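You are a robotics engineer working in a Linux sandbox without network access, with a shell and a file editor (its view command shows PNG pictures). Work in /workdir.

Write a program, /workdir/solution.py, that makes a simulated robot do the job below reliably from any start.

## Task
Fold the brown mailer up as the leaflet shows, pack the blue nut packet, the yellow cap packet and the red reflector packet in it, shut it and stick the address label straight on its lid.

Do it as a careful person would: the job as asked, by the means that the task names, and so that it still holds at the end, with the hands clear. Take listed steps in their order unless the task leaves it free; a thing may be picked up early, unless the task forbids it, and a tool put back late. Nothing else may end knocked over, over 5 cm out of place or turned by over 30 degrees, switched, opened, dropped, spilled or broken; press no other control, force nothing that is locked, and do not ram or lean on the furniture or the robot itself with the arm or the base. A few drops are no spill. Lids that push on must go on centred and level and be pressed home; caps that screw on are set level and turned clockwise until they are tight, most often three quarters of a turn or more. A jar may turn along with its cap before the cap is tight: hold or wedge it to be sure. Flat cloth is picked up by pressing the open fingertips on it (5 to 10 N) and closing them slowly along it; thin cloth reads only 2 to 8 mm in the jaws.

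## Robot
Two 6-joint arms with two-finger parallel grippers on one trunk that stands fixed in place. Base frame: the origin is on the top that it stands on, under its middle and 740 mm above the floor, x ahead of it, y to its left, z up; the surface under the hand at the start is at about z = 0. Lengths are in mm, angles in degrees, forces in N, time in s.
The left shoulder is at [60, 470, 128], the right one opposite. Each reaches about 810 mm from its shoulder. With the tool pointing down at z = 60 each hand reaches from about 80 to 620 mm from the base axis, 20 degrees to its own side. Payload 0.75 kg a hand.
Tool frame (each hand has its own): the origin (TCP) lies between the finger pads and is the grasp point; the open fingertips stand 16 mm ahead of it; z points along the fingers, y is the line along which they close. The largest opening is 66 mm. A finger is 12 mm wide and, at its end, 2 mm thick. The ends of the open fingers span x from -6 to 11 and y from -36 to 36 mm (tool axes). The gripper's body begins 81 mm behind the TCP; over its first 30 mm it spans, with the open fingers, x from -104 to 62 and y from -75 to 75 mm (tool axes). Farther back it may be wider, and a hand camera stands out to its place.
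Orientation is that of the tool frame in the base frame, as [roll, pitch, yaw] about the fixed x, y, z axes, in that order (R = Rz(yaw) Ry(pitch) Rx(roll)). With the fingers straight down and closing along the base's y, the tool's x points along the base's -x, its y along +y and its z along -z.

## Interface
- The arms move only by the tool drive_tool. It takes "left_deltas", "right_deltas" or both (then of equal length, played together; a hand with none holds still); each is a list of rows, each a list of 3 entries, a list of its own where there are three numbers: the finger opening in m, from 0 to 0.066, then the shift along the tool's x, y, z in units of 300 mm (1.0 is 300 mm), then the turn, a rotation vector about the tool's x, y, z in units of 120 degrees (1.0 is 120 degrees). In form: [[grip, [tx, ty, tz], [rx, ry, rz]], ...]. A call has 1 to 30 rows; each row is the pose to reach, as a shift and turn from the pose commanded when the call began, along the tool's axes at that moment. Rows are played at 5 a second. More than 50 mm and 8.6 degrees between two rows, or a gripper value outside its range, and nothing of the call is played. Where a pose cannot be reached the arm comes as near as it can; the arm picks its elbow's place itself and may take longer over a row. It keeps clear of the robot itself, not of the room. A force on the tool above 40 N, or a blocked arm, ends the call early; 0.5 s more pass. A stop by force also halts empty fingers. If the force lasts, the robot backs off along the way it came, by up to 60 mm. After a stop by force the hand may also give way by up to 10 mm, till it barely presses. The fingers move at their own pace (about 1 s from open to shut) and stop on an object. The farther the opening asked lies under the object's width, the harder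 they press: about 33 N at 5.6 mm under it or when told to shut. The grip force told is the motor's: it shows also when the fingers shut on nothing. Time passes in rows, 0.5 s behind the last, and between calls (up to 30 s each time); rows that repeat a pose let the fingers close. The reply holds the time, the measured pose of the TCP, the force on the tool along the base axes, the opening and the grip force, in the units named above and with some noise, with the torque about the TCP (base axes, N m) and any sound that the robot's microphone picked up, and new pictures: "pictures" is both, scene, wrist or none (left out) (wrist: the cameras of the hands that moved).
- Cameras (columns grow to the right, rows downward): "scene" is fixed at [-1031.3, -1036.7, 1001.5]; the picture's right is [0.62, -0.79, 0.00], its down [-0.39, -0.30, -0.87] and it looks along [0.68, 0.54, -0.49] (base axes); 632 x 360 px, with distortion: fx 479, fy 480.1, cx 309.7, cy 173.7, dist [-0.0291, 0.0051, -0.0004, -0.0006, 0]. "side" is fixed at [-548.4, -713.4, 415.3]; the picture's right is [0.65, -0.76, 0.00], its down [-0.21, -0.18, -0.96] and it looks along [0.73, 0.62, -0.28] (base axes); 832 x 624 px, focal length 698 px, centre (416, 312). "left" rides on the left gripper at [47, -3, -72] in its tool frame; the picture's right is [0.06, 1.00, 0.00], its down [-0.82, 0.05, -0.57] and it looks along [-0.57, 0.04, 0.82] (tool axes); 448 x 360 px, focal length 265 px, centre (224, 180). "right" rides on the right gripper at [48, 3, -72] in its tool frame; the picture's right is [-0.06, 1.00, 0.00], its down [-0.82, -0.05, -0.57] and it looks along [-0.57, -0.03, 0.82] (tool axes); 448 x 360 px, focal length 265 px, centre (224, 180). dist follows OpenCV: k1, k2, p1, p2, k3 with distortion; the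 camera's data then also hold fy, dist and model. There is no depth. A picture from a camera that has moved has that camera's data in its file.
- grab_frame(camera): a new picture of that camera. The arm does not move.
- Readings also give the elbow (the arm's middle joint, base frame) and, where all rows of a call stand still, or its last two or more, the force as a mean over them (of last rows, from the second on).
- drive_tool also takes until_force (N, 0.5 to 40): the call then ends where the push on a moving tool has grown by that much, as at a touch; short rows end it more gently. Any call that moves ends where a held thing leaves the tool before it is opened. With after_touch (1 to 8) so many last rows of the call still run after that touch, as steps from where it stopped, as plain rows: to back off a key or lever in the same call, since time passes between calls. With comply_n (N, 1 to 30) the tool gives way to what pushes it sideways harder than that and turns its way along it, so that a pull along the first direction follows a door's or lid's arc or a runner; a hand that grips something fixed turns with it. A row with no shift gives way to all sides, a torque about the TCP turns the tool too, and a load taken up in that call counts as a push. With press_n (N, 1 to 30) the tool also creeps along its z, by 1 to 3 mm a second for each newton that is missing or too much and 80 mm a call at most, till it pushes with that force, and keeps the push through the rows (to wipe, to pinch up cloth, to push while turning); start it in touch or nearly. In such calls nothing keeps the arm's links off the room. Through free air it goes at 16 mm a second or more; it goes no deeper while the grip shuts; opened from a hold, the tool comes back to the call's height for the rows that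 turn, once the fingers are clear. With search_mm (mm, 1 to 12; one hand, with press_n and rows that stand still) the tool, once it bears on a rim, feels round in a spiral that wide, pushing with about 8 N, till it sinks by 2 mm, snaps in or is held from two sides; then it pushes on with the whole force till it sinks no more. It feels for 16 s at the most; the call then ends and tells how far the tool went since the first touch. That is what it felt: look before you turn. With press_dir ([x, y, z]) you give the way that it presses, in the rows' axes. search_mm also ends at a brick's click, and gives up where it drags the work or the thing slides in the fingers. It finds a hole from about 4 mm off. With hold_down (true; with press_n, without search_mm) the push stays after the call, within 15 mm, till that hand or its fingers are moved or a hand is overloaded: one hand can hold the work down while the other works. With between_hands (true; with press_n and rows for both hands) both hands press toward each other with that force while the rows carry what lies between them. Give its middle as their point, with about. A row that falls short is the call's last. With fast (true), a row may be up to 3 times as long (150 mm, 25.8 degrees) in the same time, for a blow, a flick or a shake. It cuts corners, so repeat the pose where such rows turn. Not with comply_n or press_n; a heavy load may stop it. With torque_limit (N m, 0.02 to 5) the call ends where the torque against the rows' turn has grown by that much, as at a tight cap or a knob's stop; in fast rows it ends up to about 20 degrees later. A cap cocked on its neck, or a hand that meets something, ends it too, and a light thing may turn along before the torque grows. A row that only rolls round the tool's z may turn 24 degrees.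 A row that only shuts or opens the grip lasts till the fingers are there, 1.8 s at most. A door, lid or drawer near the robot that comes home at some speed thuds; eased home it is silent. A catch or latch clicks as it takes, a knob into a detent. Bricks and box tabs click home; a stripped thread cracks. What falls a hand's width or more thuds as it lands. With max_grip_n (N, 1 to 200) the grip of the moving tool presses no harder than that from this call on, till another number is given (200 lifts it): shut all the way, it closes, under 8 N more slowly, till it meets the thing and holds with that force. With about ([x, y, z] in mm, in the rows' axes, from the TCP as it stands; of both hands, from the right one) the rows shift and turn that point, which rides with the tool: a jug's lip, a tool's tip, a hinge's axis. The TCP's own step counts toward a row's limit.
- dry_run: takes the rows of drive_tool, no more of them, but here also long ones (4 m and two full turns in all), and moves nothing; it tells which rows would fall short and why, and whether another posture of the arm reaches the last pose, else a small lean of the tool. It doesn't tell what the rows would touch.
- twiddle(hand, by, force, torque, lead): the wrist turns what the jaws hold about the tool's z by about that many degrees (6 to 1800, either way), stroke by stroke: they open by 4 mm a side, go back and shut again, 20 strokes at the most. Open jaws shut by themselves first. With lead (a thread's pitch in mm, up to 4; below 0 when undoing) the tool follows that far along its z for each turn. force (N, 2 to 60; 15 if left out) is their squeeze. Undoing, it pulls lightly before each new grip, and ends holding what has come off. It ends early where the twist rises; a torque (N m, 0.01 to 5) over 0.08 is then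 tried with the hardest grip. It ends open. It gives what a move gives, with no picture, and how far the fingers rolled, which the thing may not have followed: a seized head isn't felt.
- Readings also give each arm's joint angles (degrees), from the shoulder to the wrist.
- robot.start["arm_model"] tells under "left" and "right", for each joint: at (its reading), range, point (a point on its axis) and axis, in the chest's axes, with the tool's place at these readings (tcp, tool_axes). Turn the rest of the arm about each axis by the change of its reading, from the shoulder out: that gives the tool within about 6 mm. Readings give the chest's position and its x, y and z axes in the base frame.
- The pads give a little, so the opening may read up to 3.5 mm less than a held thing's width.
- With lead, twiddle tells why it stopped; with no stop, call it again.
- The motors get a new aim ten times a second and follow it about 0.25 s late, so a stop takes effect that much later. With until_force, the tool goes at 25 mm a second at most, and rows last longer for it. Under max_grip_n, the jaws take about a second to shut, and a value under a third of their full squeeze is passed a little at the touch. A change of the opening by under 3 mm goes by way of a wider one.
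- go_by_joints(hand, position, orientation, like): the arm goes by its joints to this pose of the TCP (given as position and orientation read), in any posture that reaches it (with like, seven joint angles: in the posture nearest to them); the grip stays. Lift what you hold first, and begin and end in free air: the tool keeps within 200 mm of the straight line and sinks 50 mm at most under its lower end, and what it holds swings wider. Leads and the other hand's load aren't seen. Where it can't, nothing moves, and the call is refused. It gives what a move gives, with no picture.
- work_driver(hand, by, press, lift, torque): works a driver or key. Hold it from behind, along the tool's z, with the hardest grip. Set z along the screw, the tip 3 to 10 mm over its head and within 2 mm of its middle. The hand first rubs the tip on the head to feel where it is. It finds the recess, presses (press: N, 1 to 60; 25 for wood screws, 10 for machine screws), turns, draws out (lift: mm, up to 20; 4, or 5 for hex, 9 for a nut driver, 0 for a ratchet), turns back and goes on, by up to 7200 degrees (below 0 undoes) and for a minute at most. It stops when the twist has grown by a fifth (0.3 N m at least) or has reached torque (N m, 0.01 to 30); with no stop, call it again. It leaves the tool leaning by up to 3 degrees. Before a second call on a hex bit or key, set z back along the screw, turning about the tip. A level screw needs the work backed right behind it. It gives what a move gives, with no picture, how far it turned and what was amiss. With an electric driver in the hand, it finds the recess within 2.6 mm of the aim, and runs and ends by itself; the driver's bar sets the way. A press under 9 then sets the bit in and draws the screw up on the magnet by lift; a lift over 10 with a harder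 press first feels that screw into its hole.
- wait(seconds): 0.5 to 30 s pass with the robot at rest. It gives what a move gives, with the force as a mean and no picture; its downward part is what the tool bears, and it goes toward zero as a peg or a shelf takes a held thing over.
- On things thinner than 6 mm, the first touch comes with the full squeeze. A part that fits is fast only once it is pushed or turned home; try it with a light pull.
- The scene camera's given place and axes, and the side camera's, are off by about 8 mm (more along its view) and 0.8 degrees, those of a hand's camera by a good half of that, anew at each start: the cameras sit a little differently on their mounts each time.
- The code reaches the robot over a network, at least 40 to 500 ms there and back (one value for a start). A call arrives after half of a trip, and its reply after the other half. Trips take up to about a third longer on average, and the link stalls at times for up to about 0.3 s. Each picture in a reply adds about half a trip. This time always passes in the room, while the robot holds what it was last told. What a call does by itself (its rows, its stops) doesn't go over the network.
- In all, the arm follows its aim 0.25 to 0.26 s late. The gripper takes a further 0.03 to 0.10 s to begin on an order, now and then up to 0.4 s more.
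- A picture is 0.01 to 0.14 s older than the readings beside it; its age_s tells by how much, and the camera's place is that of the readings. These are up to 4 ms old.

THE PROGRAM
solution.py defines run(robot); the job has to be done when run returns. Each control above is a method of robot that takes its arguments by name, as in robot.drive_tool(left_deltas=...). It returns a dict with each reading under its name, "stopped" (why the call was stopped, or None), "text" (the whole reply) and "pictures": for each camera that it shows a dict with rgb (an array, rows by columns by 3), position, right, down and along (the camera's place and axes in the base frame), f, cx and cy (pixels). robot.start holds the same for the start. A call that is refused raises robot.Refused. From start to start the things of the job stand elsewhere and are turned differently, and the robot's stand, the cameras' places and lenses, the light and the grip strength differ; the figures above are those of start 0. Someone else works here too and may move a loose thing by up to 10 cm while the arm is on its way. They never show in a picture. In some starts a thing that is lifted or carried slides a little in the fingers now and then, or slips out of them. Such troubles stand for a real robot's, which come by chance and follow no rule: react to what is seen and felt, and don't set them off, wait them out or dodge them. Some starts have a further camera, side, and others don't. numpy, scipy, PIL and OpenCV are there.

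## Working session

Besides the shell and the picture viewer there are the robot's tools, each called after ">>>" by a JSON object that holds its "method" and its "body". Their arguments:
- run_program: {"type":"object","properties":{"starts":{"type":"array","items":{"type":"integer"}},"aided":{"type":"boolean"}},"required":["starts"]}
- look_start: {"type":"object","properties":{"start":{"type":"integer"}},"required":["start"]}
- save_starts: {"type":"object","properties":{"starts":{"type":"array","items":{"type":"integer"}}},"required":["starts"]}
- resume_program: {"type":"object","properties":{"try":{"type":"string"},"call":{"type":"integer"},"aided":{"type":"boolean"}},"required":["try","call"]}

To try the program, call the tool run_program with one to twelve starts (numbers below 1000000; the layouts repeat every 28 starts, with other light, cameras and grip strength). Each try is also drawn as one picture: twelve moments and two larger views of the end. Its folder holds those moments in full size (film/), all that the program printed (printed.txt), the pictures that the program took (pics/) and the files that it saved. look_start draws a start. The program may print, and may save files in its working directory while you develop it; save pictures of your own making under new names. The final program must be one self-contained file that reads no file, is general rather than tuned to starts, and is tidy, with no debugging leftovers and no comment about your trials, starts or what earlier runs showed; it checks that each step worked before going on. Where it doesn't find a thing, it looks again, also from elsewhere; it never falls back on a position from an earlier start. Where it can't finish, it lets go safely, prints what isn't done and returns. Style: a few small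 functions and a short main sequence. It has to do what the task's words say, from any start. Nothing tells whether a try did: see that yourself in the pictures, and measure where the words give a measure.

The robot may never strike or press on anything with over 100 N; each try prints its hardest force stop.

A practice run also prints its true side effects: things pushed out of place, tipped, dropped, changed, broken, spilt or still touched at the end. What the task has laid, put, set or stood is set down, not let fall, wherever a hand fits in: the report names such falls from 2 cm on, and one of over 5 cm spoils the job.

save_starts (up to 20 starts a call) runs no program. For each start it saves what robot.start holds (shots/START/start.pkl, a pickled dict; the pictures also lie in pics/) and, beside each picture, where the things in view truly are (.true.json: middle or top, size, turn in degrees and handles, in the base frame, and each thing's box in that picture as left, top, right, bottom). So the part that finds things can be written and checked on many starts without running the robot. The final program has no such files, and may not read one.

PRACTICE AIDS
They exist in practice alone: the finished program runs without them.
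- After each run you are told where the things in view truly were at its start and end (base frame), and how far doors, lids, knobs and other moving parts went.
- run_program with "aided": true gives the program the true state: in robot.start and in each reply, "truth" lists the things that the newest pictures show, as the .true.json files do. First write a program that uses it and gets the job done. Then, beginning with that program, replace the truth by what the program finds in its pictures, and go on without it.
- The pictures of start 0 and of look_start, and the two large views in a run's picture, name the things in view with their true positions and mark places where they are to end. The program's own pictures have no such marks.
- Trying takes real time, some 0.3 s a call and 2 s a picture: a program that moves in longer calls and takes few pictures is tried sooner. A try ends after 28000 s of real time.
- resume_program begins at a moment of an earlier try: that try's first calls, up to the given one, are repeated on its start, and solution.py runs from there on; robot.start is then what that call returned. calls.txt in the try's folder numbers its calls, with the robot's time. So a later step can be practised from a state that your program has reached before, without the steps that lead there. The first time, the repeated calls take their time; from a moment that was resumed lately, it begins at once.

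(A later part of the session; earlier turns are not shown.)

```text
truly, at the end (base frame, mm): brown mailer middle [212.0, 166.0, 2.0], turned -90.0 degrees; blue nut packet middle [6.0, -176.0, 20.0], turned 2.0 degrees; brown mailer inside top [216.0, 166.0, 3.0], turned -90.0 degrees; yellow cap packet middle [16.0, -255.0, 20.0], turned 6.0 degrees; red reflector packet middle [109.0, -209.0, 20.0], turned -84.0 degrees; address label middle [207.0, -203.0, 87.0], turned -86.0 degrees; brown mailer left lid wing middle [269.0, 274.0, 116.0], turned to 0.2 degrees (shut 90.0, open 0.0); brown mailer right lid wing middle [268.0, 57.0, 116.0], turned to -1.3 degrees (shut 90.0, open 0.0); brown mailer tuck flap middle [257.0, 165.0, 194.0], turned to 20.1 degrees (shut 90.0, open 0.0); brown mailer right wall top middle [212.0, 70.0, 61.0], turned to 75.9 degrees (shut 90.0, open 0.0); brown mailer lid middle [268.0, 165.0, 115.0], turned to 2.9 degrees (shut 90.0, open 0.0); brown mailer left back ear middle [270.0, 285.0, 30.0], turned to -0.9 degrees (shut 90.0, open 0.0); brown mailer right outer wall middle [212.0, 67.0, 31.0], turned to 89.7 degrees (shut 90.0, open 0.0); brown mailer right inner wall middle [212.0, 74.0, 33.0], turned to 103.2 degrees (shut 90.0, open 0.0); brown mailer right front ear middle [177.0, 71.0, 32.0], turned to 89.5 degrees (shut 90.0, open 0.0); brown mailer right back ear middle [244.0, 70.0, 30.0], turned to 89.5 degrees (shut 90.0, open 0.0)
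truly, parts that move: brown mailer left lid wing turns from 90 (shut) to 0 (open) degrees: 0 at the start, 0 to 0.2 on the way, 0.2 at the end; brown mailer tuck flap turns from 90 (shut) to 0 (open) degrees: -0 at the start, -0 to 50.3 on the way, 20.1 at the end; brown mailer lid turns from 90 (shut) to 0 (open) degrees: -0 at the start, -0.1 to 17.7 on the way, 2.9 at the end; brown mailer left back ear turns from 90 (shut) to 0 (open) degrees: 0 at the start, -1.1 to 0.3 on the way, -0.9 at the end; brown mailer back wall turns from 90 (shut) to 0 (open) degrees: -0 at the start, -0 to 92.4 on the way, 88.9 at the end; brown mailer left outer wall turns from 90 (shut) to 0 (open) degrees: -0 at the start, -0 to 2.2 on the way, 0.6 at the end; brown mailer left wall top turns from 90 (shut) to 0 (open) degrees: 0 at the start, -0.1 to 0.9 on the way, 0.8 at the end; brown mailer left inner wall turns from 90 (shut) to 0 (open) degrees: 0 at the start, -0.1 to 0.6 on the way, 0.6 at the end
right wall: the right hand cannot reach [192.  71.  35.]
right wall: the right hand cannot reach [192.  72.  55.]
FAILED right wall
done 3 ['right ears'] cpu 15

start 101: the program ran to its end; ended at 453 s after 197 calls; force stops 0; side effects: none; picture: runs/055_start101/film.png
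truly, at the start (base frame, mm): brown mailer middle [66.0, 217.0, 2.0], turned -97.0 degrees; blue nut packet middle [33.0, -160.0, 20.0], turned -4.0 degrees; brown mailer inside top [70.0, 216.0, 3.0], turned -97.0 degrees; yellow cap packet middle [35.0, -240.0, 20.0], turned 0.0 degrees; red reflector packet middle [131.0, -204.0, 20.0], turned -90.0 degrees; address label middle [229.0, -207.0, 87.0], turned -92.0 degrees; label feeder middle [272.0, -209.0, 49.0], turned -92.0 degrees; brown mailer right lid wing middle [223.0, 88.0, 2.0], turned to 0.0 degrees (shut 90.0, open 0.0); spares board middle [161.0, -205.0, 6.0], turned -92.0 degrees; brown mailer tuck flap middle [316.0, 186.0, 2.0], turned to -0.0 degrees (shut 90.0, open 0.0); brown mailer right back ear middle [136.0, 88.0, 2.0], turned to 0.0 degrees (shut 90.0, open 0.0); brown mailer lid middle [236.0, 196.0, 2.0], turned to -0.0 degrees (shut 90.0, open 0.0); brown mailer back wall middle [152.0, 206.0, 2.0], turned to -0.0 degrees (shut 90.0, open 0.0); mailer leaflet middle [504.0, 257.0, 133.0], turned -95.0 degrees; brown mailer right outer wall middle [51.0, 90.0, 2.0], turned to -0.0 degrees (shut 90.0, open 0.0); brown mailer right inner wall middle [43.0, 25.0, 2.0], turned to 0.0 degrees (shut 90.0, open 0.0)
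truly, at the end (base frame, mm): brown mailer middle [70.0, 33.0, 55.0], turned -77.0 degrees; blue nut packet middle [33.0, -160.0, 20.0], turned -4.0 degrees; brown mailer inside top [73.0, 34.0, 52.0], turned -77.0 degrees; yellow cap packet middle [35.0, -240.0, 20.0], turned 0.0 degrees; red reflector packet middle [131.0, -204.0, 20.0], turned -90.0 degrees; address label middle [229.0, -207.0, 87.0], turned -92.0 degrees; brown mailer front wall middle [76.0, 35.0, 122.0], turned to 81.8 degrees (shut 90.0, open 0.0); brown mailer right front ear middle [109.0, -58.0, 99.0], turned to 83.1 degrees (shut 90.0, open 0.0); brown mailer right inner wall middle [151.0, -57.0, 76.0], turned to 62.0 degrees (shut 90.0, open 0.0); brown mailer right outer wall middle [118.0, -75.0, 63.0], turned to 51.3 degrees (shut 90.0, open 0.0); brown mailer left front ear middle [45.0, 150.0, 126.0], turned to -12.9 degrees (shut 90.0, open 0.0); brown mailer right back ear middle [139.0, -50.0, 27.0], turned to 85.0 degrees (shut 90.0, open 0.0); brown mailer right lid wing middle [226.0, -41.0, 5.0], turned to 0.9 degrees (shut 90.0, open 0.0); brown mailer lid middle [200.0, 64.0, 4.0], turned to 3.3 degrees (shut 90.0, open 0.0); brown mailer back wall middle [118.0, 45.0, 2.0], turned to 69.5 degrees (shut 90.0, open 0.0); brown mailer tuck flap middle [276.0, 82.0, 17.0], turned to 19.4 degrees (shut 90.0, open 0.0)
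truly, parts that move: brown mailer right lid wing turns from 90 (shut) to 0 (open) degrees: 0 at the start, -5.3 to 0.9 on the way, 0.9 at the end; brown mailer tuck flap turns from 90 (shut) to 0 (open) degrees: -0 at the start, -0 to 50.2 on the way, 19.4 at the end; brown mailer right back ear turns from 90 (shut) to 0 (open) degrees: 0 at the start, -4.5 to 162.7 on the way, 85 at the end; brown mailer lid turns from 90 (shut) to 0 (open) degrees: -0 at the start, -0.1 to 17.5 on the way, 3.3 at the end; brown mailer back wall turns from 90 (shut) to 0 (open) degrees: -0 at the start, -0 to 92.4 on the way, 69.5 at the end; brown mailer right outer wall turns from 90 (shut) to 0 (open) degrees: -0 at the start, -6.6 to 90.4 on the way, 51.3 at the end; brown mailer right inner wall turns from 90 (shut) to 0 (open) degrees: 0 at the start, 0 to 110.5 on the way, 62 at the end; brown mailer left back ear turns from 90 (shut) to 0 (open) degrees: 0 at the start, -1.1 to 0.4 on the way, -1 at the end
right wall: the right hand cannot reach [195.  73.  35.]
187 LOOK inspect:873 lr BAD 92/0.14 80/0.13 51/0.10 117/0.20 5.7s err=[143.1 131.2 -12.8] front=86(82) back=84(70) Lfrontear=-18(-13) Rbackear=88(85) Rtop=42(49) Rinner=55(62)
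192 LOOK inspect:873 lr BAD 72/0.08 78/0.09 71/0.13 145/0.36 5.3s err=[143.1 131.2 -12.8] front=86(82) back=84(70) Lfrontear=-18(-13) Rbackear=88(85) Rtop=42(49) Rinner=55(62)
197 LOOK inspect:873 lr BAD 60/0.09 70/0.11 47/0.08 226/0.38 5.2s err=[143.1 131.2 -12.8] front=86(82) back=84(70) Lfrontear=-18(-13) Rbackear=88(85) Rtop=42(49) Rinner=55(62)
GAVE UP right wall the mailer is not where or as it should be
done 3 ['right ears'] cpu 29

start 103: the program ran to its end; ended at 492 s after 234 calls; force stops 0; side effects: none; picture: runs/055_start103/film.png
truly, at the start (base frame, mm): brown mailer middle [121.0, 184.0, 2.0], turned -118.0 degrees; blue nut packet middle [27.0, -123.0, 20.0], turned -12.0 degrees; brown mailer inside top [125.0, 182.0, 3.0], turned -118.0 degrees; yellow cap packet middle [18.0, -202.0, 20.0], turned -8.0 degrees; red reflector packet middle [119.0, -179.0, 20.0], turned -98.0 degrees; address label middle [215.0, -196.0, 87.0], turned -100.0 degrees; brown mailer tuck flap middle [343.0, 66.0, 2.0], turned to -0.0 degrees (shut 90.0, open 0.0); brown mailer lid middle [272.0, 104.0, 2.0], turned to -0.0 degrees (shut 90.0, open 0.0); brown mailer left lid wing middle [324.0, 199.0, 2.0], turned to 0.0 degrees (shut 90.0, open 0.0); label feeder middle [258.0, -203.0, 49.0], turned -100.0 degrees; mailer leaflet middle [533.0, 189.0, 133.0], turned -76.0 degrees; brown mailer back wall middle [197.0, 143.0, 2.0], turned to -0.0 degrees (shut 90.0, open 0.0); brown mailer right lid wing middle [222.0, 7.0, 2.0], turned to 0.0 degrees (shut 90.0, open 0.0); brown mailer left back ear middle [252.0, 250.0, 2.0], turned to 0.0 degrees (shut 90.0, open 0.0); brown mailer right back ear middle [140.0, 38.0, 2.0],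 turned to 0.0 degrees (shut 90.0, open 0.0); spares board middle [148.0, -184.0, 6.0], turned -100.0 degrees
truly, at the end (base frame, mm): brown mailer middle [205.0, 122.0, 2.0], turned -151.0 degrees; blue nut packet middle [27.0, -123.0, 20.0], turned -12.0 degrees; brown mailer inside top [207.0, 118.0, 3.0], turned -151.0 degrees; yellow cap packet middle [18.0, -202.0, 20.0], turned -8.0 degrees; red reflector packet middle [119.0, -179.0, 20.0], turned -98.0 degrees; address label middle [215.0, -196.0, 87.0], turned -100.0 degrees; brown mailer tuck flap middle [261.0, 19.0, 185.0], turned to 21.0 degrees (shut 90.0, open 0.0); brown mailer right lid wing middle [157.0, -18.0, 108.0], turned to -1.4 degrees (shut 90.0, open 0.0); brown mailer lid middle [252.0, 35.0, 107.0], turned to 3.4 degrees (shut 90.0, open 0.0); brown mailer right inner wall middle [109.0, 69.0, 65.0], turned to 70.0 degrees (shut 90.0, open 0.0); brown mailer left lid wing middle [347.0, 88.0, 108.0], turned to 0.3 degrees (shut 90.0, open 0.0); brown mailer right back ear middle [141.0, 36.0, 37.0], turned to 85.1 degrees (shut 90.0, open 0.0); brown mailer right wall top middle [86.0, 56.0, 51.0], turned to 36.5 degrees (shut 90.0, open 0.0); brown mailer back wall middle [238.0, 62.0, 29.0], turned to 66.7 degrees (shut 90.0, open 0.0); brown mailer right outer wall middle [102.0, 65.0, 25.0], turned to 51.0 degrees (shut 90.0, open 0.0); brown mailer left front ear middle [277.0, 237.0, 28.0], turned to -11.6 degrees (shut 90.0, open 0.0)
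truly, parts that move: brown mailer tuck flap turns from 90 (shut) to 0 (open) degrees: -0 at the start, -0 to 50 on the way, 21 at the end; brown mailer lid turns from 90 (shut) to 0 (open) degrees: -0 at the start, -0.1 to 16.8 on the way, 3.4 at the end; brown mailer left lid wing turns from 90 (shut) to 0 (open) degrees: 0 at the start, 0 to 0.3 on the way, 0.3 at the end; brown mailer back wall turns from 90 (shut) to 0 (open) degrees: -0 at the start, -0 to 92.5 on the way, 66.7 at the end; brown mailer right lid wing turns from 90 (shut) to 0 (open) degrees: 0 at the start, -5.6 to 0.4 on the way, -1.4 at the end; brown mailer left back ear turns from 90 (shut) to 0 (open) degrees: 0 at the start, -1.2 to 0.4 on the way, -0.8 at the end; brown mailer right back ear turns from 90 (shut) to 0 (open) degrees: 0 at the start, -4.6 to 160.3 on the way, 85.1 at the end; brown mailer left wall top turns from 90 (shut) to 0 (open) degrees: 0 at the start, 0 to 0.8 on the way, 0.8 at the end
right wall: the right hand cannot reach [191.  74.  35.]
224 LOOK inspect:873 lr BAD 38/0.06 38/0.06 69/0.10 276/0.53 5.2s err=[5.0 42.8 60.9] front=85(80) back=84(67) Lfrontear=-15(-12) Rfrontear=82(89) Rtop=42(36) Rinner=55(70)
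229 LOOK inspect:873 lr BAD 40/0.05 41/0.06 60/0.09 153/0.29 5.4s err=[5.0 42.8 60.9] front=85(80) back=84(67) Lfrontear=-15(-12) Rfrontear=82(89) Rtop=42(36) Rinner=55(70)
234 LOOK inspect:873 lr BAD 43/0.06 44/0.06 74/0.09 258/0.43 4.8s err=[5.0 42.8 60.9] front=85(80) back=84(67) Lfrontear=-15(-12) Rfrontear=82(89) Rtop=42(36) Rinner=55(70)
GAVE UP right wall the mailer is not where or as it should be
done 3 ['right ears'] cpu 30

start 105: the program ran to its end; ended at 459 s after 227 calls; force stops 0; side effects: none; picture: runs/055_start105/film.png
truly, at the start (base frame, mm): brown mailer middle [106.0, 168.0, 2.0], turned -86.0 degrees; blue nut packet middle [36.0, -116.0, 20.0], turned -3.0 degrees; brown mailer inside top [110.0, 168.0, 3.0], turned -86.0 degrees; yellow cap packet middle [40.0, -196.0, 20.0], turned 1.0 degrees; red reflector packet middle [135.0, -158.0, 20.0], turned -89.0 degrees; address label middle [233.0, -159.0, 87.0], turned -91.0 degrees; label feeder middle [276.0, -160.0, 49.0], turned -91.0 degrees; brown mailer right lid wing middle [285.0, 72.0, 2.0], turned to 0.0 degrees (shut 90.0, open 0.0); brown mailer tuck flap middle [356.0, 187.0, 2.0], turned to -0.0 degrees (shut 90.0, open 0.0); brown mailer lid middle [276.0, 181.0, 2.0], turned to -0.0 degrees (shut 90.0, open 0.0); mailer leaflet middle [506.0, 239.0, 133.0], turned -89.0 degrees; brown mailer right back ear middle [199.0, 55.0, 2.0], turned to 0.0 degrees (shut 90.0, open 0.0); brown mailer back wall middle [192.0, 174.0, 2.0], turned to -0.0 degrees (shut 90.0, open 0.0); brown mailer left lid wing middle [268.0, 289.0, 2.0], turned to 0.0 degrees (shut 90.0, open 0.0); brown mailer right outer wall middle [115.0, 40.0, 2.0], turned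 to -0.0 degrees (shut 90.0, open 0.0); brown mailer right wall top middle [118.0, 7.0, 2.0], turned to 0.0 degrees (shut 90.0, open 0.0)
truly, at the end (base frame, mm): brown mailer middle [90.0, 103.0, 54.0], turned -93.0 degrees; blue nut packet middle [36.0, -116.0, 20.0], turned -3.0 degrees; yellow cap packet middle [40.0, -196.0, 20.0], turned 1.0 degrees; red reflector packet middle [135.0, -158.0, 20.0], turned -89.0 degrees; address label middle [233.0, -159.0, 87.0], turned -91.0 degrees; brown mailer right front ear middle [101.0, 4.0, 100.0], turned to 82.0 degrees (shut 90.0, open 0.0); brown mailer right inner wall middle [143.0, -7.0, 77.0], turned to 64.3 degrees (shut 90.0, open 0.0); brown mailer right wall top middle [129.0, -34.0, 73.0], turned to 44.8 degrees (shut 90.0, open 0.0); brown mailer front wall middle [94.0, 102.0, 122.0], turned to 81.3 degrees (shut 90.0, open 0.0); brown mailer left front ear middle [97.0, 222.0, 125.0], turned to -11.7 degrees (shut 90.0, open 0.0); brown mailer right outer wall middle [106.0, -15.0, 63.0], turned to 51.7 degrees (shut 90.0, open 0.0); brown mailer left inner wall middle [102.0, 295.0, 55.0], turned to 1.2 degrees (shut 90.0, open 0.0); brown mailer left wall top middle [99.0, 263.0, 55.0], turned to 1.2 degrees (shut 90.0, open 0.0); brown mailer right back ear middle [134.0, 3.0, 26.0], turned to 84.2 degrees (shut 90.0, open 0.0); brown mailer left outer wall middle [97.0, 230.0, 55.0], turned to 1.0 degrees (shut 90.0, open 0.0); brown mailer right lid wing middle [220.0, -13.0, 5.0], turned to 1.2 degrees (shut 90.0, open 0.0)
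truly, parts that move: brown mailer right lid wing turns from 90 (shut) to 0 (open) degrees: 0 at the start, -5.5 to 1.2 on the way, 1.2 at the end; brown mailer tuck flap turns from 90 (shut) to 0 (open) degrees: -0 at the start, -0 to 57.6 on the way, 20.2 at the end; brown mailer lid turns from 90 (shut) to 0 (open) degrees: -0 at the start, -0.1 to 17.4 on the way, 2.7 at the end; brown mailer right back ear turns from 90 (shut) to 0 (open) degrees: 0 at the start, -4.5 to 161.5 on the way, 84.2 at the end; brown mailer back wall turns from 90 (shut) to 0 (open) degrees: -0 at the start, -0 to 92.4 on the way, 83 at the end; brown mailer left lid wing turns from 90 (shut) to 0 (open) degrees: 0 at the start, 0 to 0.2 on the way, 0.2 at the end; brown mailer right outer wall turns from 90 (shut) to 0 (open) degrees: -0 at the start, -5.7 to 90.4 on the way, 51.7 at the end; brown mailer right wall top turns from 90 (shut) to 0 (open) degrees: 0 at the start, -1.1 to 86.2 on the way, 44.8 at the end
right wall: the right hand cannot reach [195.  74.  35.]
217 LOOK inspect:873 lr BAD 84/0.13 93/0.15 37/0.06 147/0.33 5.1s err=[122.5 62.2 3.3] front=85(81) Lfrontear=-16(-12) Rinner=55(64)
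222 LOOK inspect:873 lr BAD 83/0.10 39/0.06 106/0.17 118/0.26 4.9s err=[122.5 62.2 3.3] front=85(81) Lfrontear=-16(-12) Rinner=55(64)
227 LOOK inspect:873 lr BAD 104/0.15 85/0.14 102/0.14 96/0.21 5.2s err=[122.5 62.2 3.3] front=85(81) Lfrontear=-16(-12) Rinner=55(64)
GAVE UP right wall the mailer is not where or as it should be
done 3 ['right ears'] cpu 30

start 107: the program ran to its end; ended at 676 s after 339 calls; force stops 0; side effects: none; picture: runs/055_start107/film.png
truly, at the start (base frame, mm): brown mailer middle [64.0, 218.0, 2.0], turned -106.0 degrees; blue nut packet middle [18.0, -168.0, 20.0], turned -5.0 degrees; brown mailer inside top [68.0, 217.0, 3.0], turned -106.0 degrees; yellow cap packet middle [19.0, -249.0, 20.0], turned -1.0 degrees; red reflector packet middle [115.0, -213.0, 20.0], turned -91.0 degrees; address label middle [213.0, -218.0, 87.0], turned -93.0 degrees; mailer leaflet middle [519.0, 156.0, 133.0], turned -91.0 degrees; brown mailer tuck flap middle [305.0, 147.0, 2.0], turned to -0.0 degrees (shut 90.0, open 0.0); label feeder middle [256.0, -220.0, 49.0], turned -93.0 degrees; brown mailer right lid wing middle [198.0, 66.0, 2.0], turned to 0.0 degrees (shut 90.0, open 0.0); brown mailer lid middle [228.0, 170.0, 2.0], turned to -0.0 degrees (shut 90.0, open 0.0); spares board middle [145.0, -215.0, 6.0], turned -93.0 degrees; brown mailer right back ear middle [112.0, 79.0, 2.0], turned to 0.0 degrees (shut 90.0, open 0.0); brown mailer left lid wing middle [259.0, 274.0, 2.0], turned to 0.0 degrees (shut 90.0, open 0.0); brown mailer back wall middle [147.0, 194.0, 2.0], turned to -0.0 degrees (shut 90.0, open 0.0); brown mailer left back ear middle [179.0, 309.0, 2.0], turned to 0.0 degrees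 (shut 90.0, open 0.0)
truly, at the end (base frame, mm): brown mailer middle [208.0, 164.0, 2.0], turned -90.0 degrees; blue nut packet middle [18.0, -168.0, 20.0], turned -5.0 degrees; brown mailer inside top [212.0, 164.0, 3.0], turned -90.0 degrees; yellow cap packet middle [19.0, -249.0, 20.0], turned -1.0 degrees; red reflector packet middle [115.0, -213.0, 20.0], turned -91.0 degrees; address label middle [213.0, -218.0, 87.0], turned -93.0 degrees; brown mailer left lid wing middle [266.0, 272.0, 116.0], turned to 0.2 degrees (shut 90.0, open 0.0); brown mailer right lid wing middle [265.0, 55.0, 116.0], turned to -1.2 degrees (shut 90.0, open 0.0); brown mailer tuck flap middle [255.0, 164.0, 194.0], turned to 19.8 degrees (shut 90.0, open 0.0); brown mailer right wall top middle [208.0, 69.0, 62.0], turned to 71.3 degrees (shut 90.0, open 0.0); brown mailer lid middle [265.0, 164.0, 115.0], turned to 2.9 degrees (shut 90.0, open 0.0); brown mailer left back ear middle [267.0, 283.0, 30.0], turned to -1.0 degrees (shut 90.0, open 0.0); brown mailer right inner wall middle [208.0, 73.0, 34.0], turned to 107.7 degrees (shut 90.0, open 0.0); brown mailer right outer wall middle [208.0, 66.0, 31.0], turned to 89.8 degrees (shut 90.0, open 0.0); brown mailer right front ear middle [173.0, 69.0, 33.0], turned to 89.5 degrees (shut 90.0, open 0.0); brown mailer right back ear middle [240.0, 69.0, 30.0], turned to 89.5 degrees (shut 90.0, open 0.0)
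truly, parts that move: brown mailer tuck flap turns from 90 (shut) to 0 (open) degrees: -0 at the start, -0 to 47 on the way, 19.8 at the end; brown mailer right lid wing turns from 90 (shut) to 0 (open) degrees: 0 at the start, -5.8 to 0.3 on the way, -1.2 at the end; brown mailer lid turns from 90 (shut) to 0 (open) degrees: -0 at the start, -0.1 to 17.4 on the way, 2.9 at the end; brown mailer right back ear turns from 90 (shut) to 0 (open) degrees: 0 at the start, -4.5 to 162.4 on the way, 89.5 at the end; brown mailer left lid wing turns from 90 (shut) to 0 (open) degrees: 0 at the start, 0 to 0.3 on the way, 0.2 at the end; brown mailer back wall turns from 90 (shut) to 0 (open) degrees: -0 at the start, -0.1 to 92.4 on the way, 88.4 at the end; brown mailer left back ear turns from 90 (shut) to 0 (open) degrees: 0 at the start, -1.2 to 0.4 on the way, -1 at the end; brown mailer left inner wall turns from 90 (shut) to 0 (open) degrees: 0 at the start, 0 to 0.5 on the way, 0.5 at the end
front wall: the blank would not slide
right wall: the right hand cannot reach [191.  74.  35.]
right wall: the right hand cannot reach [192.  71.  55.]
FAILED right wall
done 3 ['right ears'] cpu 20
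```

```bash
cd /workdir; cd runs; for s in 85 87 91 93 95 97 99 101 103 105 107; do echo "## $s: $(grep -E 'VARIANT|RESULT|SOUND' 055_start$s/log.txt | cut -c1-50 | tr '\n' ';')"; done
```

```text
## 85: VARIANT right 16 29 20;RESULT right 16 69.7 False;
## 87: VARIANT right 8 15 20;RESULT right 8 69.6 False;VARIANT right 16 29 20;SOUND 213 click, click;RESULT right 16 80.6 True;VARIANT left 5 10 20;RESULT left 5 69.7 False;SOUND 280 click, click;RESULT2 left 5 80.2 True;
## 91: VARIANT right 16 29 20;RESULT right 16 -0.5 False;
## 93: VARIANT right 8 15 20;RESULT right 8 69.6 False;
## 95: VARIANT right 12 22 20;RESULT right 12 69.7 False;
## 97: VARIANT right 5 10 20;RESULT right 5 69.7 False;VARIANT right 12 22 20;RESULT right 12 79.6 False;SOUND 222 click, click;
## 99: VARIANT right 12 22 20;RESULT right 12 69.7 False;VARIANT right 22 24 0;RESULT right 22 74.9 False;SOUND 195 click, click;
## 101: VARIANT right 5 10 20;RESULT right 5 69.7 False;
## 103: VARIANT right 16 29 20;RESULT right 16 64.2 False;
## 105: VARIANT right 12 22 20;RESULT right 12 69.5 False;
## 107: VARIANT right 8 15 20;RESULT right 8 -1.0 False;RESULT2 right 8 -1.0 False;VARIANT right 16 29 20;RESULT right 16 -1.0 False;RESULT2 right 16 -1.0 False;VARIANT right 5 10 20;RESULT right 5 -1.0 False;RESULT2 right 5 -1.0 False;VARIANT right 12 22 20;RESULT right 12 -1.0 False;VARIANT right 22 24 0;RESULT right 22 72.6 False;
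```

```bash
cd /workdir/runs; for s in 87 93 99 105; do echo "#### $s"; awk '/== right wall/{f=1} f' 055_start$s/log.txt | grep -E "close_roll|lean|work_in|press_home|SOUND|VARIANT|STOP" | sed -E 's/(close_roll|lean|press_home):[0-9]*[^ ]*/\1/; s/box=\[[^]]*\]t[0-9.]*//; s/ t=[0-9]*//; s/stopped in row.*: the (held|force).*/\1/' | cut -c1-125 | awk 'NR>=4 && NR<=21'; done
```

```text
#### 87
STOP 170 held
170 close_roll  R[-13 -89 41] e[0 0 0] F[0 5 4] g=20.0 o89.5 t97.8 i54.8 tab(63.75,6.53) f85.1 b91.3 
171 close_roll  R[-13 -91 41] e[1 2 7] F[0 1 8] g=16.5 o89.9 t98.2 i61.0 tab(70.03,3.41) f85.1 b91.3 
172 lean  R[-13 -91 42] e[0 1 3] F[1 9 3] g=14.6 o89.0 t96.9 i63.9 tab(71.61,3.40) f85.1 b91.3 
173 lean  R[-14 -93 43] e[0 0 2] F[2 7 4] g=12.2 o89.0 t79.1 i89.5 tab(79.57,3.17) f85.1 b91.3 
174 lean  R[-14 -93 43] e[2 1 6] F[-1 -7 5] g=12.4 o89.3 t78.2 i90.6 tab(79.79,3.14) f85.1 b91.3 
175 lean  R[-14 -93 44] e[2 0 5] F[2 5 2] g=8.9 o89.9 t69.3 i109.3 tab(90.27,2.80) f85.1 b91.4 Rwing=-1
176 lean  R[-13 -93 43] e[1 2 2] F[2 9 3] g=10.5 o90.0 t67.3 i112.3 tab(91.40,2.99) f85.1 b91.4 
VARIANT right 8 15 20
177 lean  R[-14 -93 38] e[0 0 -3] F[2 11 12] g=11.6 o89.8 t69.4 i109.3 tab(90.37,2.80) f85.1 b91.4 
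178 lean  R[-15 -93 32] e[0 -1 -5] F[-1 2 9] g=11.3 o89.9 t69.4 i109.3 tab(90.37,2.79) f85.1 b91.4 
179 lean  R[-14 -93 26] e[0 -1 -7] F[1 0 8] g=10.8 o89.9 t69.4 i109.3 tab(90.37,2.79) f85.1 b91.4 
180 lean  R[-15 -93 23] e[-1 -1 -6] F[0 0 9] g=10.3 o89.9 t69.3 i109.4 tab(90.37,2.80) f85.1 b91.4 
181 lean  R[-15 -93 18] e[-1 -1 -6] F[0 0 8] g=10.3 o89.9 t69.3 i109.5 tab(90.48,2.79) f85.8 b91.4 
182 lean  R[-16 -93 13] e[-2 -1 -8] F[0 0 8] g=8.9 o90.0 t69.6 i110.5 tab(91.83,2.74) f85.8 b91.4 
183 lean  R[-16 -94 12] e[-2 -1 -8] F[0 -2 13] g=8.9 o90.0 t70.0 i110.1 tab(91.81,2.69) f85.8 b91.4 
183 lean  R[-16 -94 12] e[-2 -1 -8] F[0 -2 13] g=8.9 o90.0 t70.0 i110.1 tab(91.81,2.69) f85.8 b91.4 
201 close_roll  R[-10 -76 52] e[2 0 1] F[-2 -6 1] g=52.1 o88.1 t56.3 i64.7 tab(41.99,35.14) f85.7 b88.5 
#### 93
STOP 165 held
165 close_roll  R[-9 -92 40] e[0 0 0] F[3 8 2] g=23.5 o90.4 t93.3 i54.7 tab(59.41,8.88) f85.3 b91.3 
166 close_roll  R[-11 -94 39] e[1 1 5] F[0 0 5] g=16.6 o90.2 t93.5 i67.0 tab(71.24,3.34) f85.3 b91.3 
167 lean  R[-11 -96 40] e[1 -2 2] F[1 4 0] g=13.0 o89.0 t80.4 i87.6 tab(78.92,3.16) f85.3 b91.3 
168 lean  R[-11 -96 41] e[1 -1 -1] F[0 8 1] g=10.8 o89.9 t66.7 i110.9 tab(89.33,3.12) f85.3 b91.5 
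VARIANT right 8 15 20
169 lean  R[-11 -96 40] e[1 0 -1] F[2 8 15] g=11.3 o89.8 t69.7 i108.2 tab(89.52,2.79) f85.3 b91.4 
170 lean  R[-11 -97 37] e[1 0 0] F[-1 0 13] g=11.3 o89.8 t69.7 i108.2 tab(89.52,2.79) f85.3 b91.4 
171 lean  R[-11 -97 32] e[1 0 -1] F[0 -2 12] g=11.0 o89.8 t69.6 i108.3 tab(89.52,2.81) f85.3 b91.4 
172 lean  R[-12 -97 27] e[0 -1 -2] F[0 1 10] g=10.8 o89.8 t69.6 i108.3 tab(89.52,2.81) f85.3 b91.4 
173 lean  R[-12 -97 23] e[0 -1 -2] F[0 1 12] g=10.6 o89.8 t69.6 i108.4 tab(89.63,2.80) f85.3 b91.4 
174 lean  R[-12 -97 17] e[0 0 -3] F[-1 0 11] g=10.6 o89.8 t69.6 i108.6 tab(89.84,2.79) f84.9 b91.4 
175 lean  R[-12 -98 16] e[0 -1 -3] F[0 -4 14] g=8.9 o90.0 t70.0 i110.0 tab(91.70,2.69) f84.9 b91.4 
175 lean  R[-12 -98 16] e[0 -1 -3] F[0 -4 14] g=8.9 o90.0 t70.0 i110.0 tab(91.70,2.69) f84.9 b91.4 
#### 99
154 close_roll  R[-18 -91 42] e[0 3 7] F[-2 -5 4] g=20.3 o90.4 t89.9 i60.9 tab(61.93,7.80) f83.1 b91.3 
155 close_roll  R[-18 -93 41] e[0 2 7] F[-2 -10 7] g=15.6 o90.4 t89.3 i72.5 tab(72.52,3.31) f83.1 b91.3 
156 lean  R[-18 -94 42] e[0 1 4] F[1 4 4] g=11.3 o90.2 t73.4 i97.1 tab(81.65,3.08) f83.1 b91.3 
157 lean  R[-17 -95 42] e[0 2 1] F[3 8 2] g=10.5 o90.1 t66.2 i113.2 tab(91.24,3.10) f83.1 b91.5 
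VARIANT right 12 22 20
158 lean  R[-17 -94 42] e[0 3 1] F[1 6 19] g=10.9 o90.0 t68.5 i111.5 tab(91.77,2.86) f83.1 b91.5 
159 lean  R[-18 -94 41] e[0 2 4] F[-1 -3 20] g=10.5 o90.0 t69.4 i110.6 tab(91.73,2.76) f83.1 b91.4 
160 lean  R[-18 -94 34] e[0 2 2] F[0 4 18] g=10.5 o89.9 t69.6 i110.4 tab(91.72,2.75) f83.1 b91.4 
161 lean  R[-18 -95 26] e[0 2 -2] F[0 0 17] g=10.1 o89.9 t69.7 i110.4 tab(91.82,2.74) f83.1 b91.4 
162 lean  R[-19 -95 19] e[-1 2 -5] F[1 3 13] g=9.4 o89.9 t69.7 i110.4 tab(91.82,2.74) f83.9 b91.4 
163 lean  R[-19 -95 17] e[-1 2 -3] F[-1 -1 18] g=9.0 o89.9 t69.7 i110.3 tab(91.72,2.74) f83.9 b91.4 
164 lean  R[-19 -96 16] e[-1 1 -3] F[-2 -4 14] g=8.6 o90.0 t70.3 i109.8 tab(91.80,2.66) f83.9 b91.4 
164 lean  R[-19 -96 16] e[-1 1 -3] F[-2 -4 14] g=8.6 o90.0 t70.3 i109.8 tab(91.80,2.66) f83.9 b91.4 
182 close_roll  R[-15 -76 54] e[1 0 2] F[-1 -5 1] g=51.9 o89.1 t47.5 i64.5 tab(37.99,43.46) f83.2 b89.0 
183 close_roll  R[-13 -79 46] e[2 0 2] F[-2 -6 1] g=44.1 o89.6 t47.5 i64.5 tab(37.62,42.94) f83.2 b89.0 
184 close_roll  R[-13 -84 40] e[2 0 2] F[-2 -7 1] g=36.3 o87.5 t57.6 i72.7 tab(47.59,27.44) f83.2 b88.9 
185 close_roll  R[-14 -91 37] e[2 1 3] F[-1 -6 0] g=19.1 o90.1 t65.6 i94.0 tab(70.94,6.89) f83.2 b88.9 
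186 close_roll  R[-13 -96 35] e[1 -1 1] F[0 -3 3] g=9.0 o90.2 t70.2 i109.9 tab(91.80,2.65) f83.2 b89.1 
#### 105
STOP 200 held
200 close_roll  R[-10 -88 35] e[0 0 0] F[1 9 2] g=22.7 o90.2 t86.2 i69.3 tab(66.38,6.15) f83.0 b91.3 
201 close_roll  R[-10 -89 38] e[1 0 4] F[0 -3 1] g=16.6 o90.2 t84.9 i79.0 tab(74.65,3.27) f83.0 b91.3 
202 lean  R[-9 -92 37] e[1 -3 -2] F[1 5 -2] g=11.2 o89.4 t71.8 i101.7 tab(84.85,3.02) f83.0 b91.3 
203 lean  R[-9 -93 37] e[1 -2 -4] F[3 11 -4] g=10.8 o89.9 t65.8 i112.1 tab(89.69,3.20) f83.0 b91.5 
VARIANT right 12 22 20
204 lean  R[-10 -93 36] e[2 -3 -5] F[2 10 14] g=11.2 o89.9 t68.0 i110.3 tab(90.01,2.95) f83.0 b91.4 
205 lean  R[-10 -93 32] e[1 -3 -5] F[1 1 12] g=10.8 o89.9 t69.3 i109.5 tab(90.48,2.79) f83.0 b91.4 
206 lean  R[-11 -94 27] e[0 -3 -6] F[0 2 11] g=10.4 o89.9 t69.3 i109.5 tab(90.48,2.79) f83.0 b91.4 
207 lean  R[-12 -94 21] e[0 -3 -8] F[1 4 9] g=9.4 o89.9 t69.5 i110.5 tab(91.73,2.76) f83.8 b91.4 
208 lean  R[-12 -94 18] e[-1 -3 -6] F[0 0 12] g=9.4 o89.9 t69.5 i110.5 tab(91.73,2.76) f83.8 b91.4 
209 lean  R[-13 -94 13] e[-1 -3 -7] F[0 0 12] g=9.0 o90.0 t69.5 i110.5 tab(91.72,2.75) f83.8 b91.4 
210 lean  R[-12 -95 12] e[-1 -3 -7] F[-1 -6 10] g=9.0 o90.0 t69.8 i110.3 tab(91.82,2.71) f83.8 b91.4 
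210 lean  R[-12 -95 12] e[-1 -3 -7] F[-1 -6 10] g=9.0 o90.0 t69.8 i110.3 tab(91.82,2.71) f83.8 b91.4 
```

```bash
cd /workdir/runs; ls -ld --time-style=full-iso 055_start85 055_start107 055_start85/film.png 055_start107/film.png | awk '{print $7,$9}'; for s in 055_start87 055_start97 055_start99 055_start107; do echo "#### $s"; awk '/== right wall/{f=1} f' $s/log.txt | grep -E "lean|work_in|press_home|SOUND|VARIANT|gather:|close_roll" | sed -E 's/(close_roll|lean|press_home|work_in|gather):[0-9]*[^ ]*/\1/; s/box=\[[^]]*\]t[0-9.]*//; s/ t=[0-9]*//; s/ e\[[^]]*\]//; s/ [LR][a-z]*=[-0-9]*//g' | awk '/gather/{g=1} g' | awk '/close_roll/{last=$0; next} {if(last){print last; last=""} print}' | grep -v gather | cut -c1-110 | head -$([ $s = 055_start87 ] && echo 30 || echo 12); done
```

```text
22:36:29.502056900 055_start107
00:00:00.000000000 055_start107/film.png
22:32:20.654068075 055_start85
00:00:00.000000000 055_start85/film.png
#### 055_start87
205 close_roll  R[-12 -93 36] F[2 5 6] g=11.9 o90.3 t70.6 i103.5 tab(85.50,2.88) f85.7 b88.7 
206 lean  R[-13 -93 36] F[3 10 0] g=8.4 o90.3 t63.0 i116.7 tab(91.71,3.41) f85.7 b88.7 
207 lean  R[-11 -92 37] F[2 13 -1] g=10.8 o90.3 t55.7 i120.7 tab(88.68,4.25) f85.7 b88.7 
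VARIANT right 16 29 20
208 lean  R[-11 -93 35] F[3 13 18] g=11.3 o89.8 t68.9 i109.3 tab(89.87,2.87) f85.7 b88.6 
209 lean  R[-11 -93 33] F[-1 1 21] g=10.8 o89.8 t69.6 i108.7 tab(89.94,2.79) f85.7 b88.6 
210 lean  R[-12 -93 27] F[1 0 20] g=10.5 o89.8 t69.6 i108.8 tab(90.05,2.79) f85.7 b88.6 
211 lean  R[-12 -93 22] F[1 0 18] g=10.3 o89.8 t69.5 i109.0 tab(90.16,2.79) f85.7 b88.6 
212 lean  R[-12 -93 20] F[0 -2 20] g=9.7 o89.9 t69.4 i109.3 tab(90.37,2.79) f85.7 b88.6 
SOUND 213 click, click
213 lean  R[-13 -94 15] F[1 0 19] g=8.9 o89.7 t80.6 i99.7 tab(91.70,1.53) f85.0 b88.5 
214 press_home  R[-12 -95 104] F[2 6 1] g=24.0 o89.6 t81.0 i99.3 tab(91.70,1.49) f85.0 b88.5 
270 close_roll  L[-12 92 37] F[0 2 6] g=18.1 o89.8 t96.2 i63.8 tab(70.79,3.40) f85.1 b88.4 
271 lean  L[-12 95 38] F[1 2 1] g=12.4 o89.1 t75.5 i95.3 tab(81.93,3.10) f85.1 b88.4 
272 lean  L[-14 95 39] F[2 -6 -0] g=10.8 o89.9 t65.9 i111.8 tab(89.48,3.20) f85.1 b88.4 
VARIANT left 5 10 20
273 lean  L[-14 96 38] F[1 -4 5] g=11.9 o89.7 t68.8 i108.2 tab(88.62,2.95) f85.1 b88.4 
274 lean  L[-14 96 35] F[-1 2 6] g=11.6 o89.7 t69.7 i107.4 tab(88.68,2.85) f85.1 b88.4 
275 lean  L[-14 95 31] F[0 2 6] g=11.6 o89.7 t69.7 i107.5 tab(88.79,2.84) f85.1 b88.4 
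276 lean  L[-14 95 26] F[-1 1 7] g=11.3 o89.7 t69.7 i107.5 tab(88.79,2.84) f85.1 b88.4 
277 lean  L[-15 95 22] F[-1 1 5] g=11.3 o89.7 t69.7 i107.5 tab(88.79,2.84) f85.1 b88.4 
278 lean  L[-16 95 19] F[0 2 5] g=11.1 o89.7 t69.7 i107.6 tab(88.89,2.84) f85.1 b88.4 
279 lean  L[-14 98 18] F[-2 5 17] g=8.9 o90.4 t79.0 i101.3 tab(91.74,1.64) f85.1 b88.4 
SOUND 280 click, click
280 lean  L[-15 99 17] F[-3 9 16] g=13.0 o90.5 t80.1 i100.3 tab(91.82,1.50) f85.1 b88.4 
281 lean  L[-15 97 14] F[2 -5 8] g=8.9 o90.1 t80.2 i100.2 tab(91.82,1.53) f85.1 b88.4 
282 press_home  L[-14 96 105] F[2 -3 1] g=24.0 o89.6 t80.2 i99.0 tab(90.56,1.60) f85.1 b88.4 
#### 055_start97
213 close_roll  R[2 -95 35] F[-1 -5 -1] g=8.7 o90.3 t69.1 i111.0 tab(91.84,2.76) f83.1 b87.4 
214 lean  R[2 -95 35] F[3 12 -3] g=8.4 o90.4 t60.6 i119.0 tab(91.73,3.65) f83.1 b87.2 
215 lean  R[3 -95 35] F[3 13 -4] g=11.0 o90.3 t56.0 i120.3 tab(88.55,4.22) f83.1 b87.2 
VARIANT right 12 22 20
216 lean  R[2 -95 33] F[2 8 11] g=11.4 o90.3 t57.9 i119.2 tab(89.27,3.99) f83.1 b87.2 
217 lean  R[2 -95 32] F[-1 -1 14] g=10.6 o89.9 t71.7 i108.3 tab(91.64,2.51) f83.1 b87.1 
218 lean  R[2 -95 26] F[0 -2 14] g=10.3 o89.8 t75.9 i104.3 tab(91.71,2.05) f83.1 b87.1 
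219 lean  R[2 -96 24] F[-1 -3 14] g=9.9 o89.7 t77.3 i102.9 tab(91.68,1.91) f83.1 b87.1 
220 lean  R[2 -96 18] F[-1 -4 13] g=9.5 o89.7 t78.4 i101.9 tab(91.75,1.78) f83.1 b87.1 
221 lean  R[2 -96 17] F[0 -2 16] g=8.7 o89.7 t79.6 i100.8 tab(91.83,1.64) f83.1 b87.0 
SOUND 222 click, click
222 lean  R[1 -96 16] F[-2 -5 13] g=8.7 o90.4 t81.2 i99.3 tab(91.90,1.38) f83.3 b87.0 
#### 055_start99
186 close_roll  R[-13 -96 35] F[0 -3 3] g=9.0 o90.2 t70.2 i109.9 tab(91.80,2.65) f83.2 b89.1 
187 lean  R[-13 -95 36] F[2 8 -2] g=8.6 o90.4 t60.2 i119.4 tab(91.75,3.69) f83.2 b89.1 
188 lean  R[-12 -93 36] F[3 12 -3] g=10.9 o90.4 t55.7 i120.8 tab(88.78,4.22) f83.2 b89.1 
VARIANT right 22 24 0
189 lean  R[-12 -94 36] F[1 9 17] g=10.9 o90.3 t56.4 i120.5 tab(89.16,4.15) f83.2 b89.0 
190 lean  R[-12 -94 35] F[1 2 16] g=10.1 o90.3 t61.0 i118.5 tab(91.60,3.62) f83.2 b89.0 
191 lean  R[-12 -95 35] F[0 1 16] g=9.4 o90.2 t64.9 i114.9 tab(91.72,3.22) f83.2 b89.0 
192 lean  R[-12 -95 35] F[0 -3 18] g=9.0 o90.0 t69.2 i110.8 tab(91.74,2.78) f83.2 b89.0 
193 lean  R[-13 -95 34] F[-1 -2 17] g=9.0 o89.9 t72.0 i108.2 tab(91.84,2.48) f83.2 b89.0 
194 lean  R[-13 -95 34] F[0 -2 17] g=8.6 o89.8 t74.9 i105.3 tab(91.74,2.17) f83.2 b89.0 
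SOUND 195 click, click
195 lean  R[-13 -95 33] F[-2 -6 13] g=9.0 o90.4 t80.1 i100.3 tab(91.82,1.51) f83.2 b89.0 
#### 055_start107
323 close_roll  R[-12 -97 35] F[1 2 7] g=9.0 o90.3 t71.8 i108.4 tab(91.84,2.46) f83.7 b89.2 
324 lean  R[-12 -96 36] F[3 9 -1] g=8.4 o90.4 t60.9 i118.7 tab(91.71,3.62) f83.7 b89.2 
325 lean  R[-13 -95 35] F[3 10 -2] g=10.5 o90.4 t57.0 i120.3 tab(89.53,4.06) f83.7 b89.2 
VARIANT right 22 24 0
326 lean  R[-12 -95 35] F[2 9 16] g=10.5 o90.4 t57.5 i120.3 tab(90.02,3.99) f83.7 b89.2 
327 lean  R[-12 -96 35] F[1 3 15] g=9.7 o90.3 t61.4 i118.3 tab(91.79,3.58) f83.7 b89.1 
328 lean  R[-12 -96 34] F[0 1 15] g=9.2 o90.2 t64.7 i115.1 tab(91.73,3.24) f83.7 b89.1 
329 lean  R[-12 -96 34] F[0 1 15] g=8.8 o90.0 t67.3 i112.6 tab(91.71,2.99) f83.7 b89.1 
330 lean  R[-12 -97 34] F[0 0 15] g=8.6 o89.9 t70.5 i109.6 tab(91.79,2.65) f83.7 b89.1 
331 lean  R[-12 -97 34] F[0 -1 16] g=8.4 o89.9 t72.6 i107.5 tab(91.71,2.41) f83.7 b89.1 
332 lean  R[-13 -97 33] F[-1 -5 13] g=9.2 o90.4 t77.0 i103.3 tab(91.78,1.86) f83.7 b89.1 
332 lean  R[-13 -97 33] F[-1 -5 13] g=9.2 o90.4 t77.0 i103.3 tab(91.78,1.86) f83.7 b89.1 
```

```bash
cd /workdir/runs; for s in 054_start*; do echo "## $s"; grep -E "work_in|SOUND|gather:1176|press_home:1210" $s/log.txt | sed -E 's/^([0-9]+) (press_home|work_in|gather).* g=([0-9.]+) (o[^ ]*) (t[^ ]*) i[^ ]* (tab[^ ]*) (f[^ ]*) (b[^ ]*).*/\1 \2 \5 \6 \7 \8/' | awk '{printf "%s | ", $0} END {print ""}' | sed 's/work_in //g; s/tab//g' | cut -c1-900; done
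```

```text
## 054_start58
215 t89.9 (74.3,3.3) f84.5 b91.3 | 216 t76.3 (81.3,3.1) f84.5 b91.3 | 217 t76.4 (81.4,3.1) f84.5 b91.3 | 218 t73.8 (81.3,3.1) f84.5 b91.3 | 219 t67.5 (91.7,3.0) f84.5 b91.3 | 220 t66.0 (88.9,3.2) f84.5 b91.5 | 221 t68.8 (91.8,2.8) f84.5 b91.4 | 222 t68.8 (91.8,2.8) f84.5 b91.4 | 228 t67.3 (91.8,3.0) f91.3 b91.4 | 229 t67.9 (91.7,2.9) f91.4 b91.4 | 230 press_home t68.1 (91.8,2.9) f91.4 b91.4 | 250 gather t51.1 (36.5,42.4) f84.6 b87.9 | 256 t68.2 (91.7,2.9) f84.6 b88.1 | 257 t77.3 (91.7,1.8) f84.6 b88.0 | 263 t72.6 (91.8,2.4) f91.3 b87.9 | 264 t78.2 (91.8,1.7) f91.3 b87.9 | 265 press_home t79.4 (91.8,1.6) f91.3 b87.9 | SOUND 266 click, click | 
## 054_start60

## 054_start62
167 t73.8 (82.4,3.1) f83.4 b91.3 | 168 t65.7 (89.2,3.2) f83.4 b91.5 | 169 t68.9 (91.7,2.8) f83.4 b91.4 | 170 t69.0 (91.7,2.8) f83.4 b91.4 | 176 t66.5 (91.7,3.1) f91.4 b91.4 | 177 t68.0 (91.8,2.9) f91.4 b91.4 | 178 press_home t68.2 (91.8,2.9) f91.4 b91.4 | 198 gather t49.6 (36.8,42.1) f83.4 b88.5 | 204 t60.2 (91.8,3.7) f83.4 b88.6 | 205 t69.0 (91.7,2.8) f83.4 b89.0 | 211 t60.1 (91.7,3.7) f91.4 b86.2 | 212 t67.1 (91.7,3.0) f91.4 b86.2 | 213 press_home t67.5 (91.7,3.0) f91.4 b86.2 | 
## 054_start65
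182 t94.7 (72.3,3.4) f86.2 b91.3 | 183 t94.2 (72.5,3.4) f86.2 b91.3 | 184 t94.3 (72.6,3.3) f86.2 b91.3 | 185 t94.4 (72.6,3.3) f86.2 b91.3 | 186 t85.0 (75.4,3.3) f86.2 b91.3 | 187 t68.4 (78.2,4.8) f86.2 b91.4 | 188 t73.4 (83.4,3.0) f86.2 b91.4 | 189 t73.3 (83.4,3.1) f86.2 b91.4 | 190 t67.0 (91.3,3.0) f86.2 b91.5 | 191 t65.9 (89.6,3.2) f86.2 b91.5 | 192 t69.0 (91.7,2.8) f86.2 b91.4 | 193 t69.1 (91.7,2.8) f86.2 b91.4 | 199 t67.0 (91.7,3.0) f91.3 b91.4 | 200 t68.4 (91.8,2.9) f91.4 b91.4 | 201 press_home t68.5 (91.8,2.9) f91.4 b91.4 | 221 gather t49.9 (37.3,40.8) f86.2 b88.9 | 227 t63.7 (91.8,3.3) f86.2 b89.2 | 228 t55.1 (88.3,4.3) f86.2 b89.2 | 229 t70.3 (91.8,2.7) f86.2 b89.2 | 230 t79.4 (91.8,1.6) f86.2 b89.2 | SOUND 231 click, click | 236 t79.4 (91.7,1.7) f91.0 b89.2 | 237 t79.5 (91.8,1.6) f91.3 b89.2 | 295 t40.3 (208.0,44.7) f83.3 b91.2 | 296 t40.3 (208.0,44.7) f83.3 b91.2 | 297 press_ho
## 054_start66
194 t70.2 (86.7,3.0) f81.2 b91.4 | 195 t65.6 (89.6,3.2) f81.2 b91.4 | 196 t68.6 (91.8,2.8) f81.2 b91.4 | 197 t68.7 (91.8,2.8) f81.2 b91.4 | 203 t66.3 (91.7,3.1) f91.3 b91.4 | 204 t67.9 (91.7,2.9) f91.4 b91.4 | 205 press_home t68.1 (91.8,2.9) f91.4 b91.4 | 225 gather t47.6 (37.7,40.6) f81.2 b87.5 | 231 t60.5 (91.7,3.7) f81.2 b87.4 | 232 t68.7 (91.8,2.8) f81.2 b87.5 | 238 t60.6 (91.7,3.6) f90.4 b86.0 | 239 t69.3 (91.8,2.7) f90.6 b86.0 | 240 press_home t74.1 (91.8,2.2) f90.0 b86.0 | SOUND 245 click, click | 302 t74.6 (82.6,3.1) f91.1 b85.1 | 303 t61.7 (88.7,3.7) f91.1 b85.1 | 304 t74.8 (91.7,2.2) f91.1 b85.1 | SOUND 305 click, click | 305 t80.0 (91.7,1.5) f91.1 b85.1 | 
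## 054_start70
186 t-1.2 (42.7,43.8) f84.6 b91.5 | 187 t-1.2 (42.1,45.2) f84.6 b91.4 | 193 t-1.2 (45.0,38.2) f91.5 b88.1 | 194 t-1.2 (44.8,38.6) f91.5 b88.1 | 195 press_home t-1.2 (44.7,38.8) f91.5 b88.1 | 215 gather t38.3 (36.8,45.6) f85.6 b88.3 | 221 t60.2 (91.6,3.7) f85.6 b88.2 | 222 t60.8 (91.7,3.6) f85.6 b88.2 | 228 t60.2 (91.8,3.7) f89.9 b88.2 | 229 t60.7 (91.7,3.6) f90.0 b88.2 | 230 press_home t61.8 (91.7,3.5) f90.6 b88.2 | 
## 054_start72
186 t-0.6 (45.4,37.5) f84.0 b91.4 | 187 t-0.6 (45.0,38.2) f84.0 b91.4 | 193 t-0.6 (45.4,37.4) f85.7 b91.2 | 194 t-0.6 (43.3,41.5) f90.6 b90.2 | 195 press_home t-0.6 (43.3,41.7) f91.5 b89.3 | 215 gather t36.2 (36.4,47.3) f86.5 b87.9 | 221 t58.7 (91.7,3.8) f86.5 b88.3 | 222 t60.5 (91.6,3.7) f86.5 b88.4 | 228 t59.7 (91.7,3.7) f85.6 b88.4 | 229 t60.9 (91.7,3.6) f85.8 b88.4 | 230 press_home t62.1 (91.8,3.5) f90.2 b88.4 | 
## 054_start78
163 t59.4 (91.7,3.8) f84.6 b91.5 | 164 t60.3 (91.6,3.7) f84.6 b91.5 | 170 t59.5 (91.7,3.8) f85.6 b91.5 | 171 t64.1 (91.8,3.3) f90.1 b91.5 | 172 press_home t64.6 (91.7,3.2) f91.0 b91.5 | 193 gather t35.7 (36.3,47.8) f84.5 b91.0 | 199 t58.5 (91.7,3.8) f84.5 b90.5 | 200 t60.4 (91.6,3.7) f84.5 b90.6 | 206 t59.4 (91.7,3.8) f85.5 b90.5 | 207 t63.2 (91.7,3.4) f90.9 b90.5 | 208 press_home t63.5 (91.7,3.4) f91.5 b90.5 | 
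```

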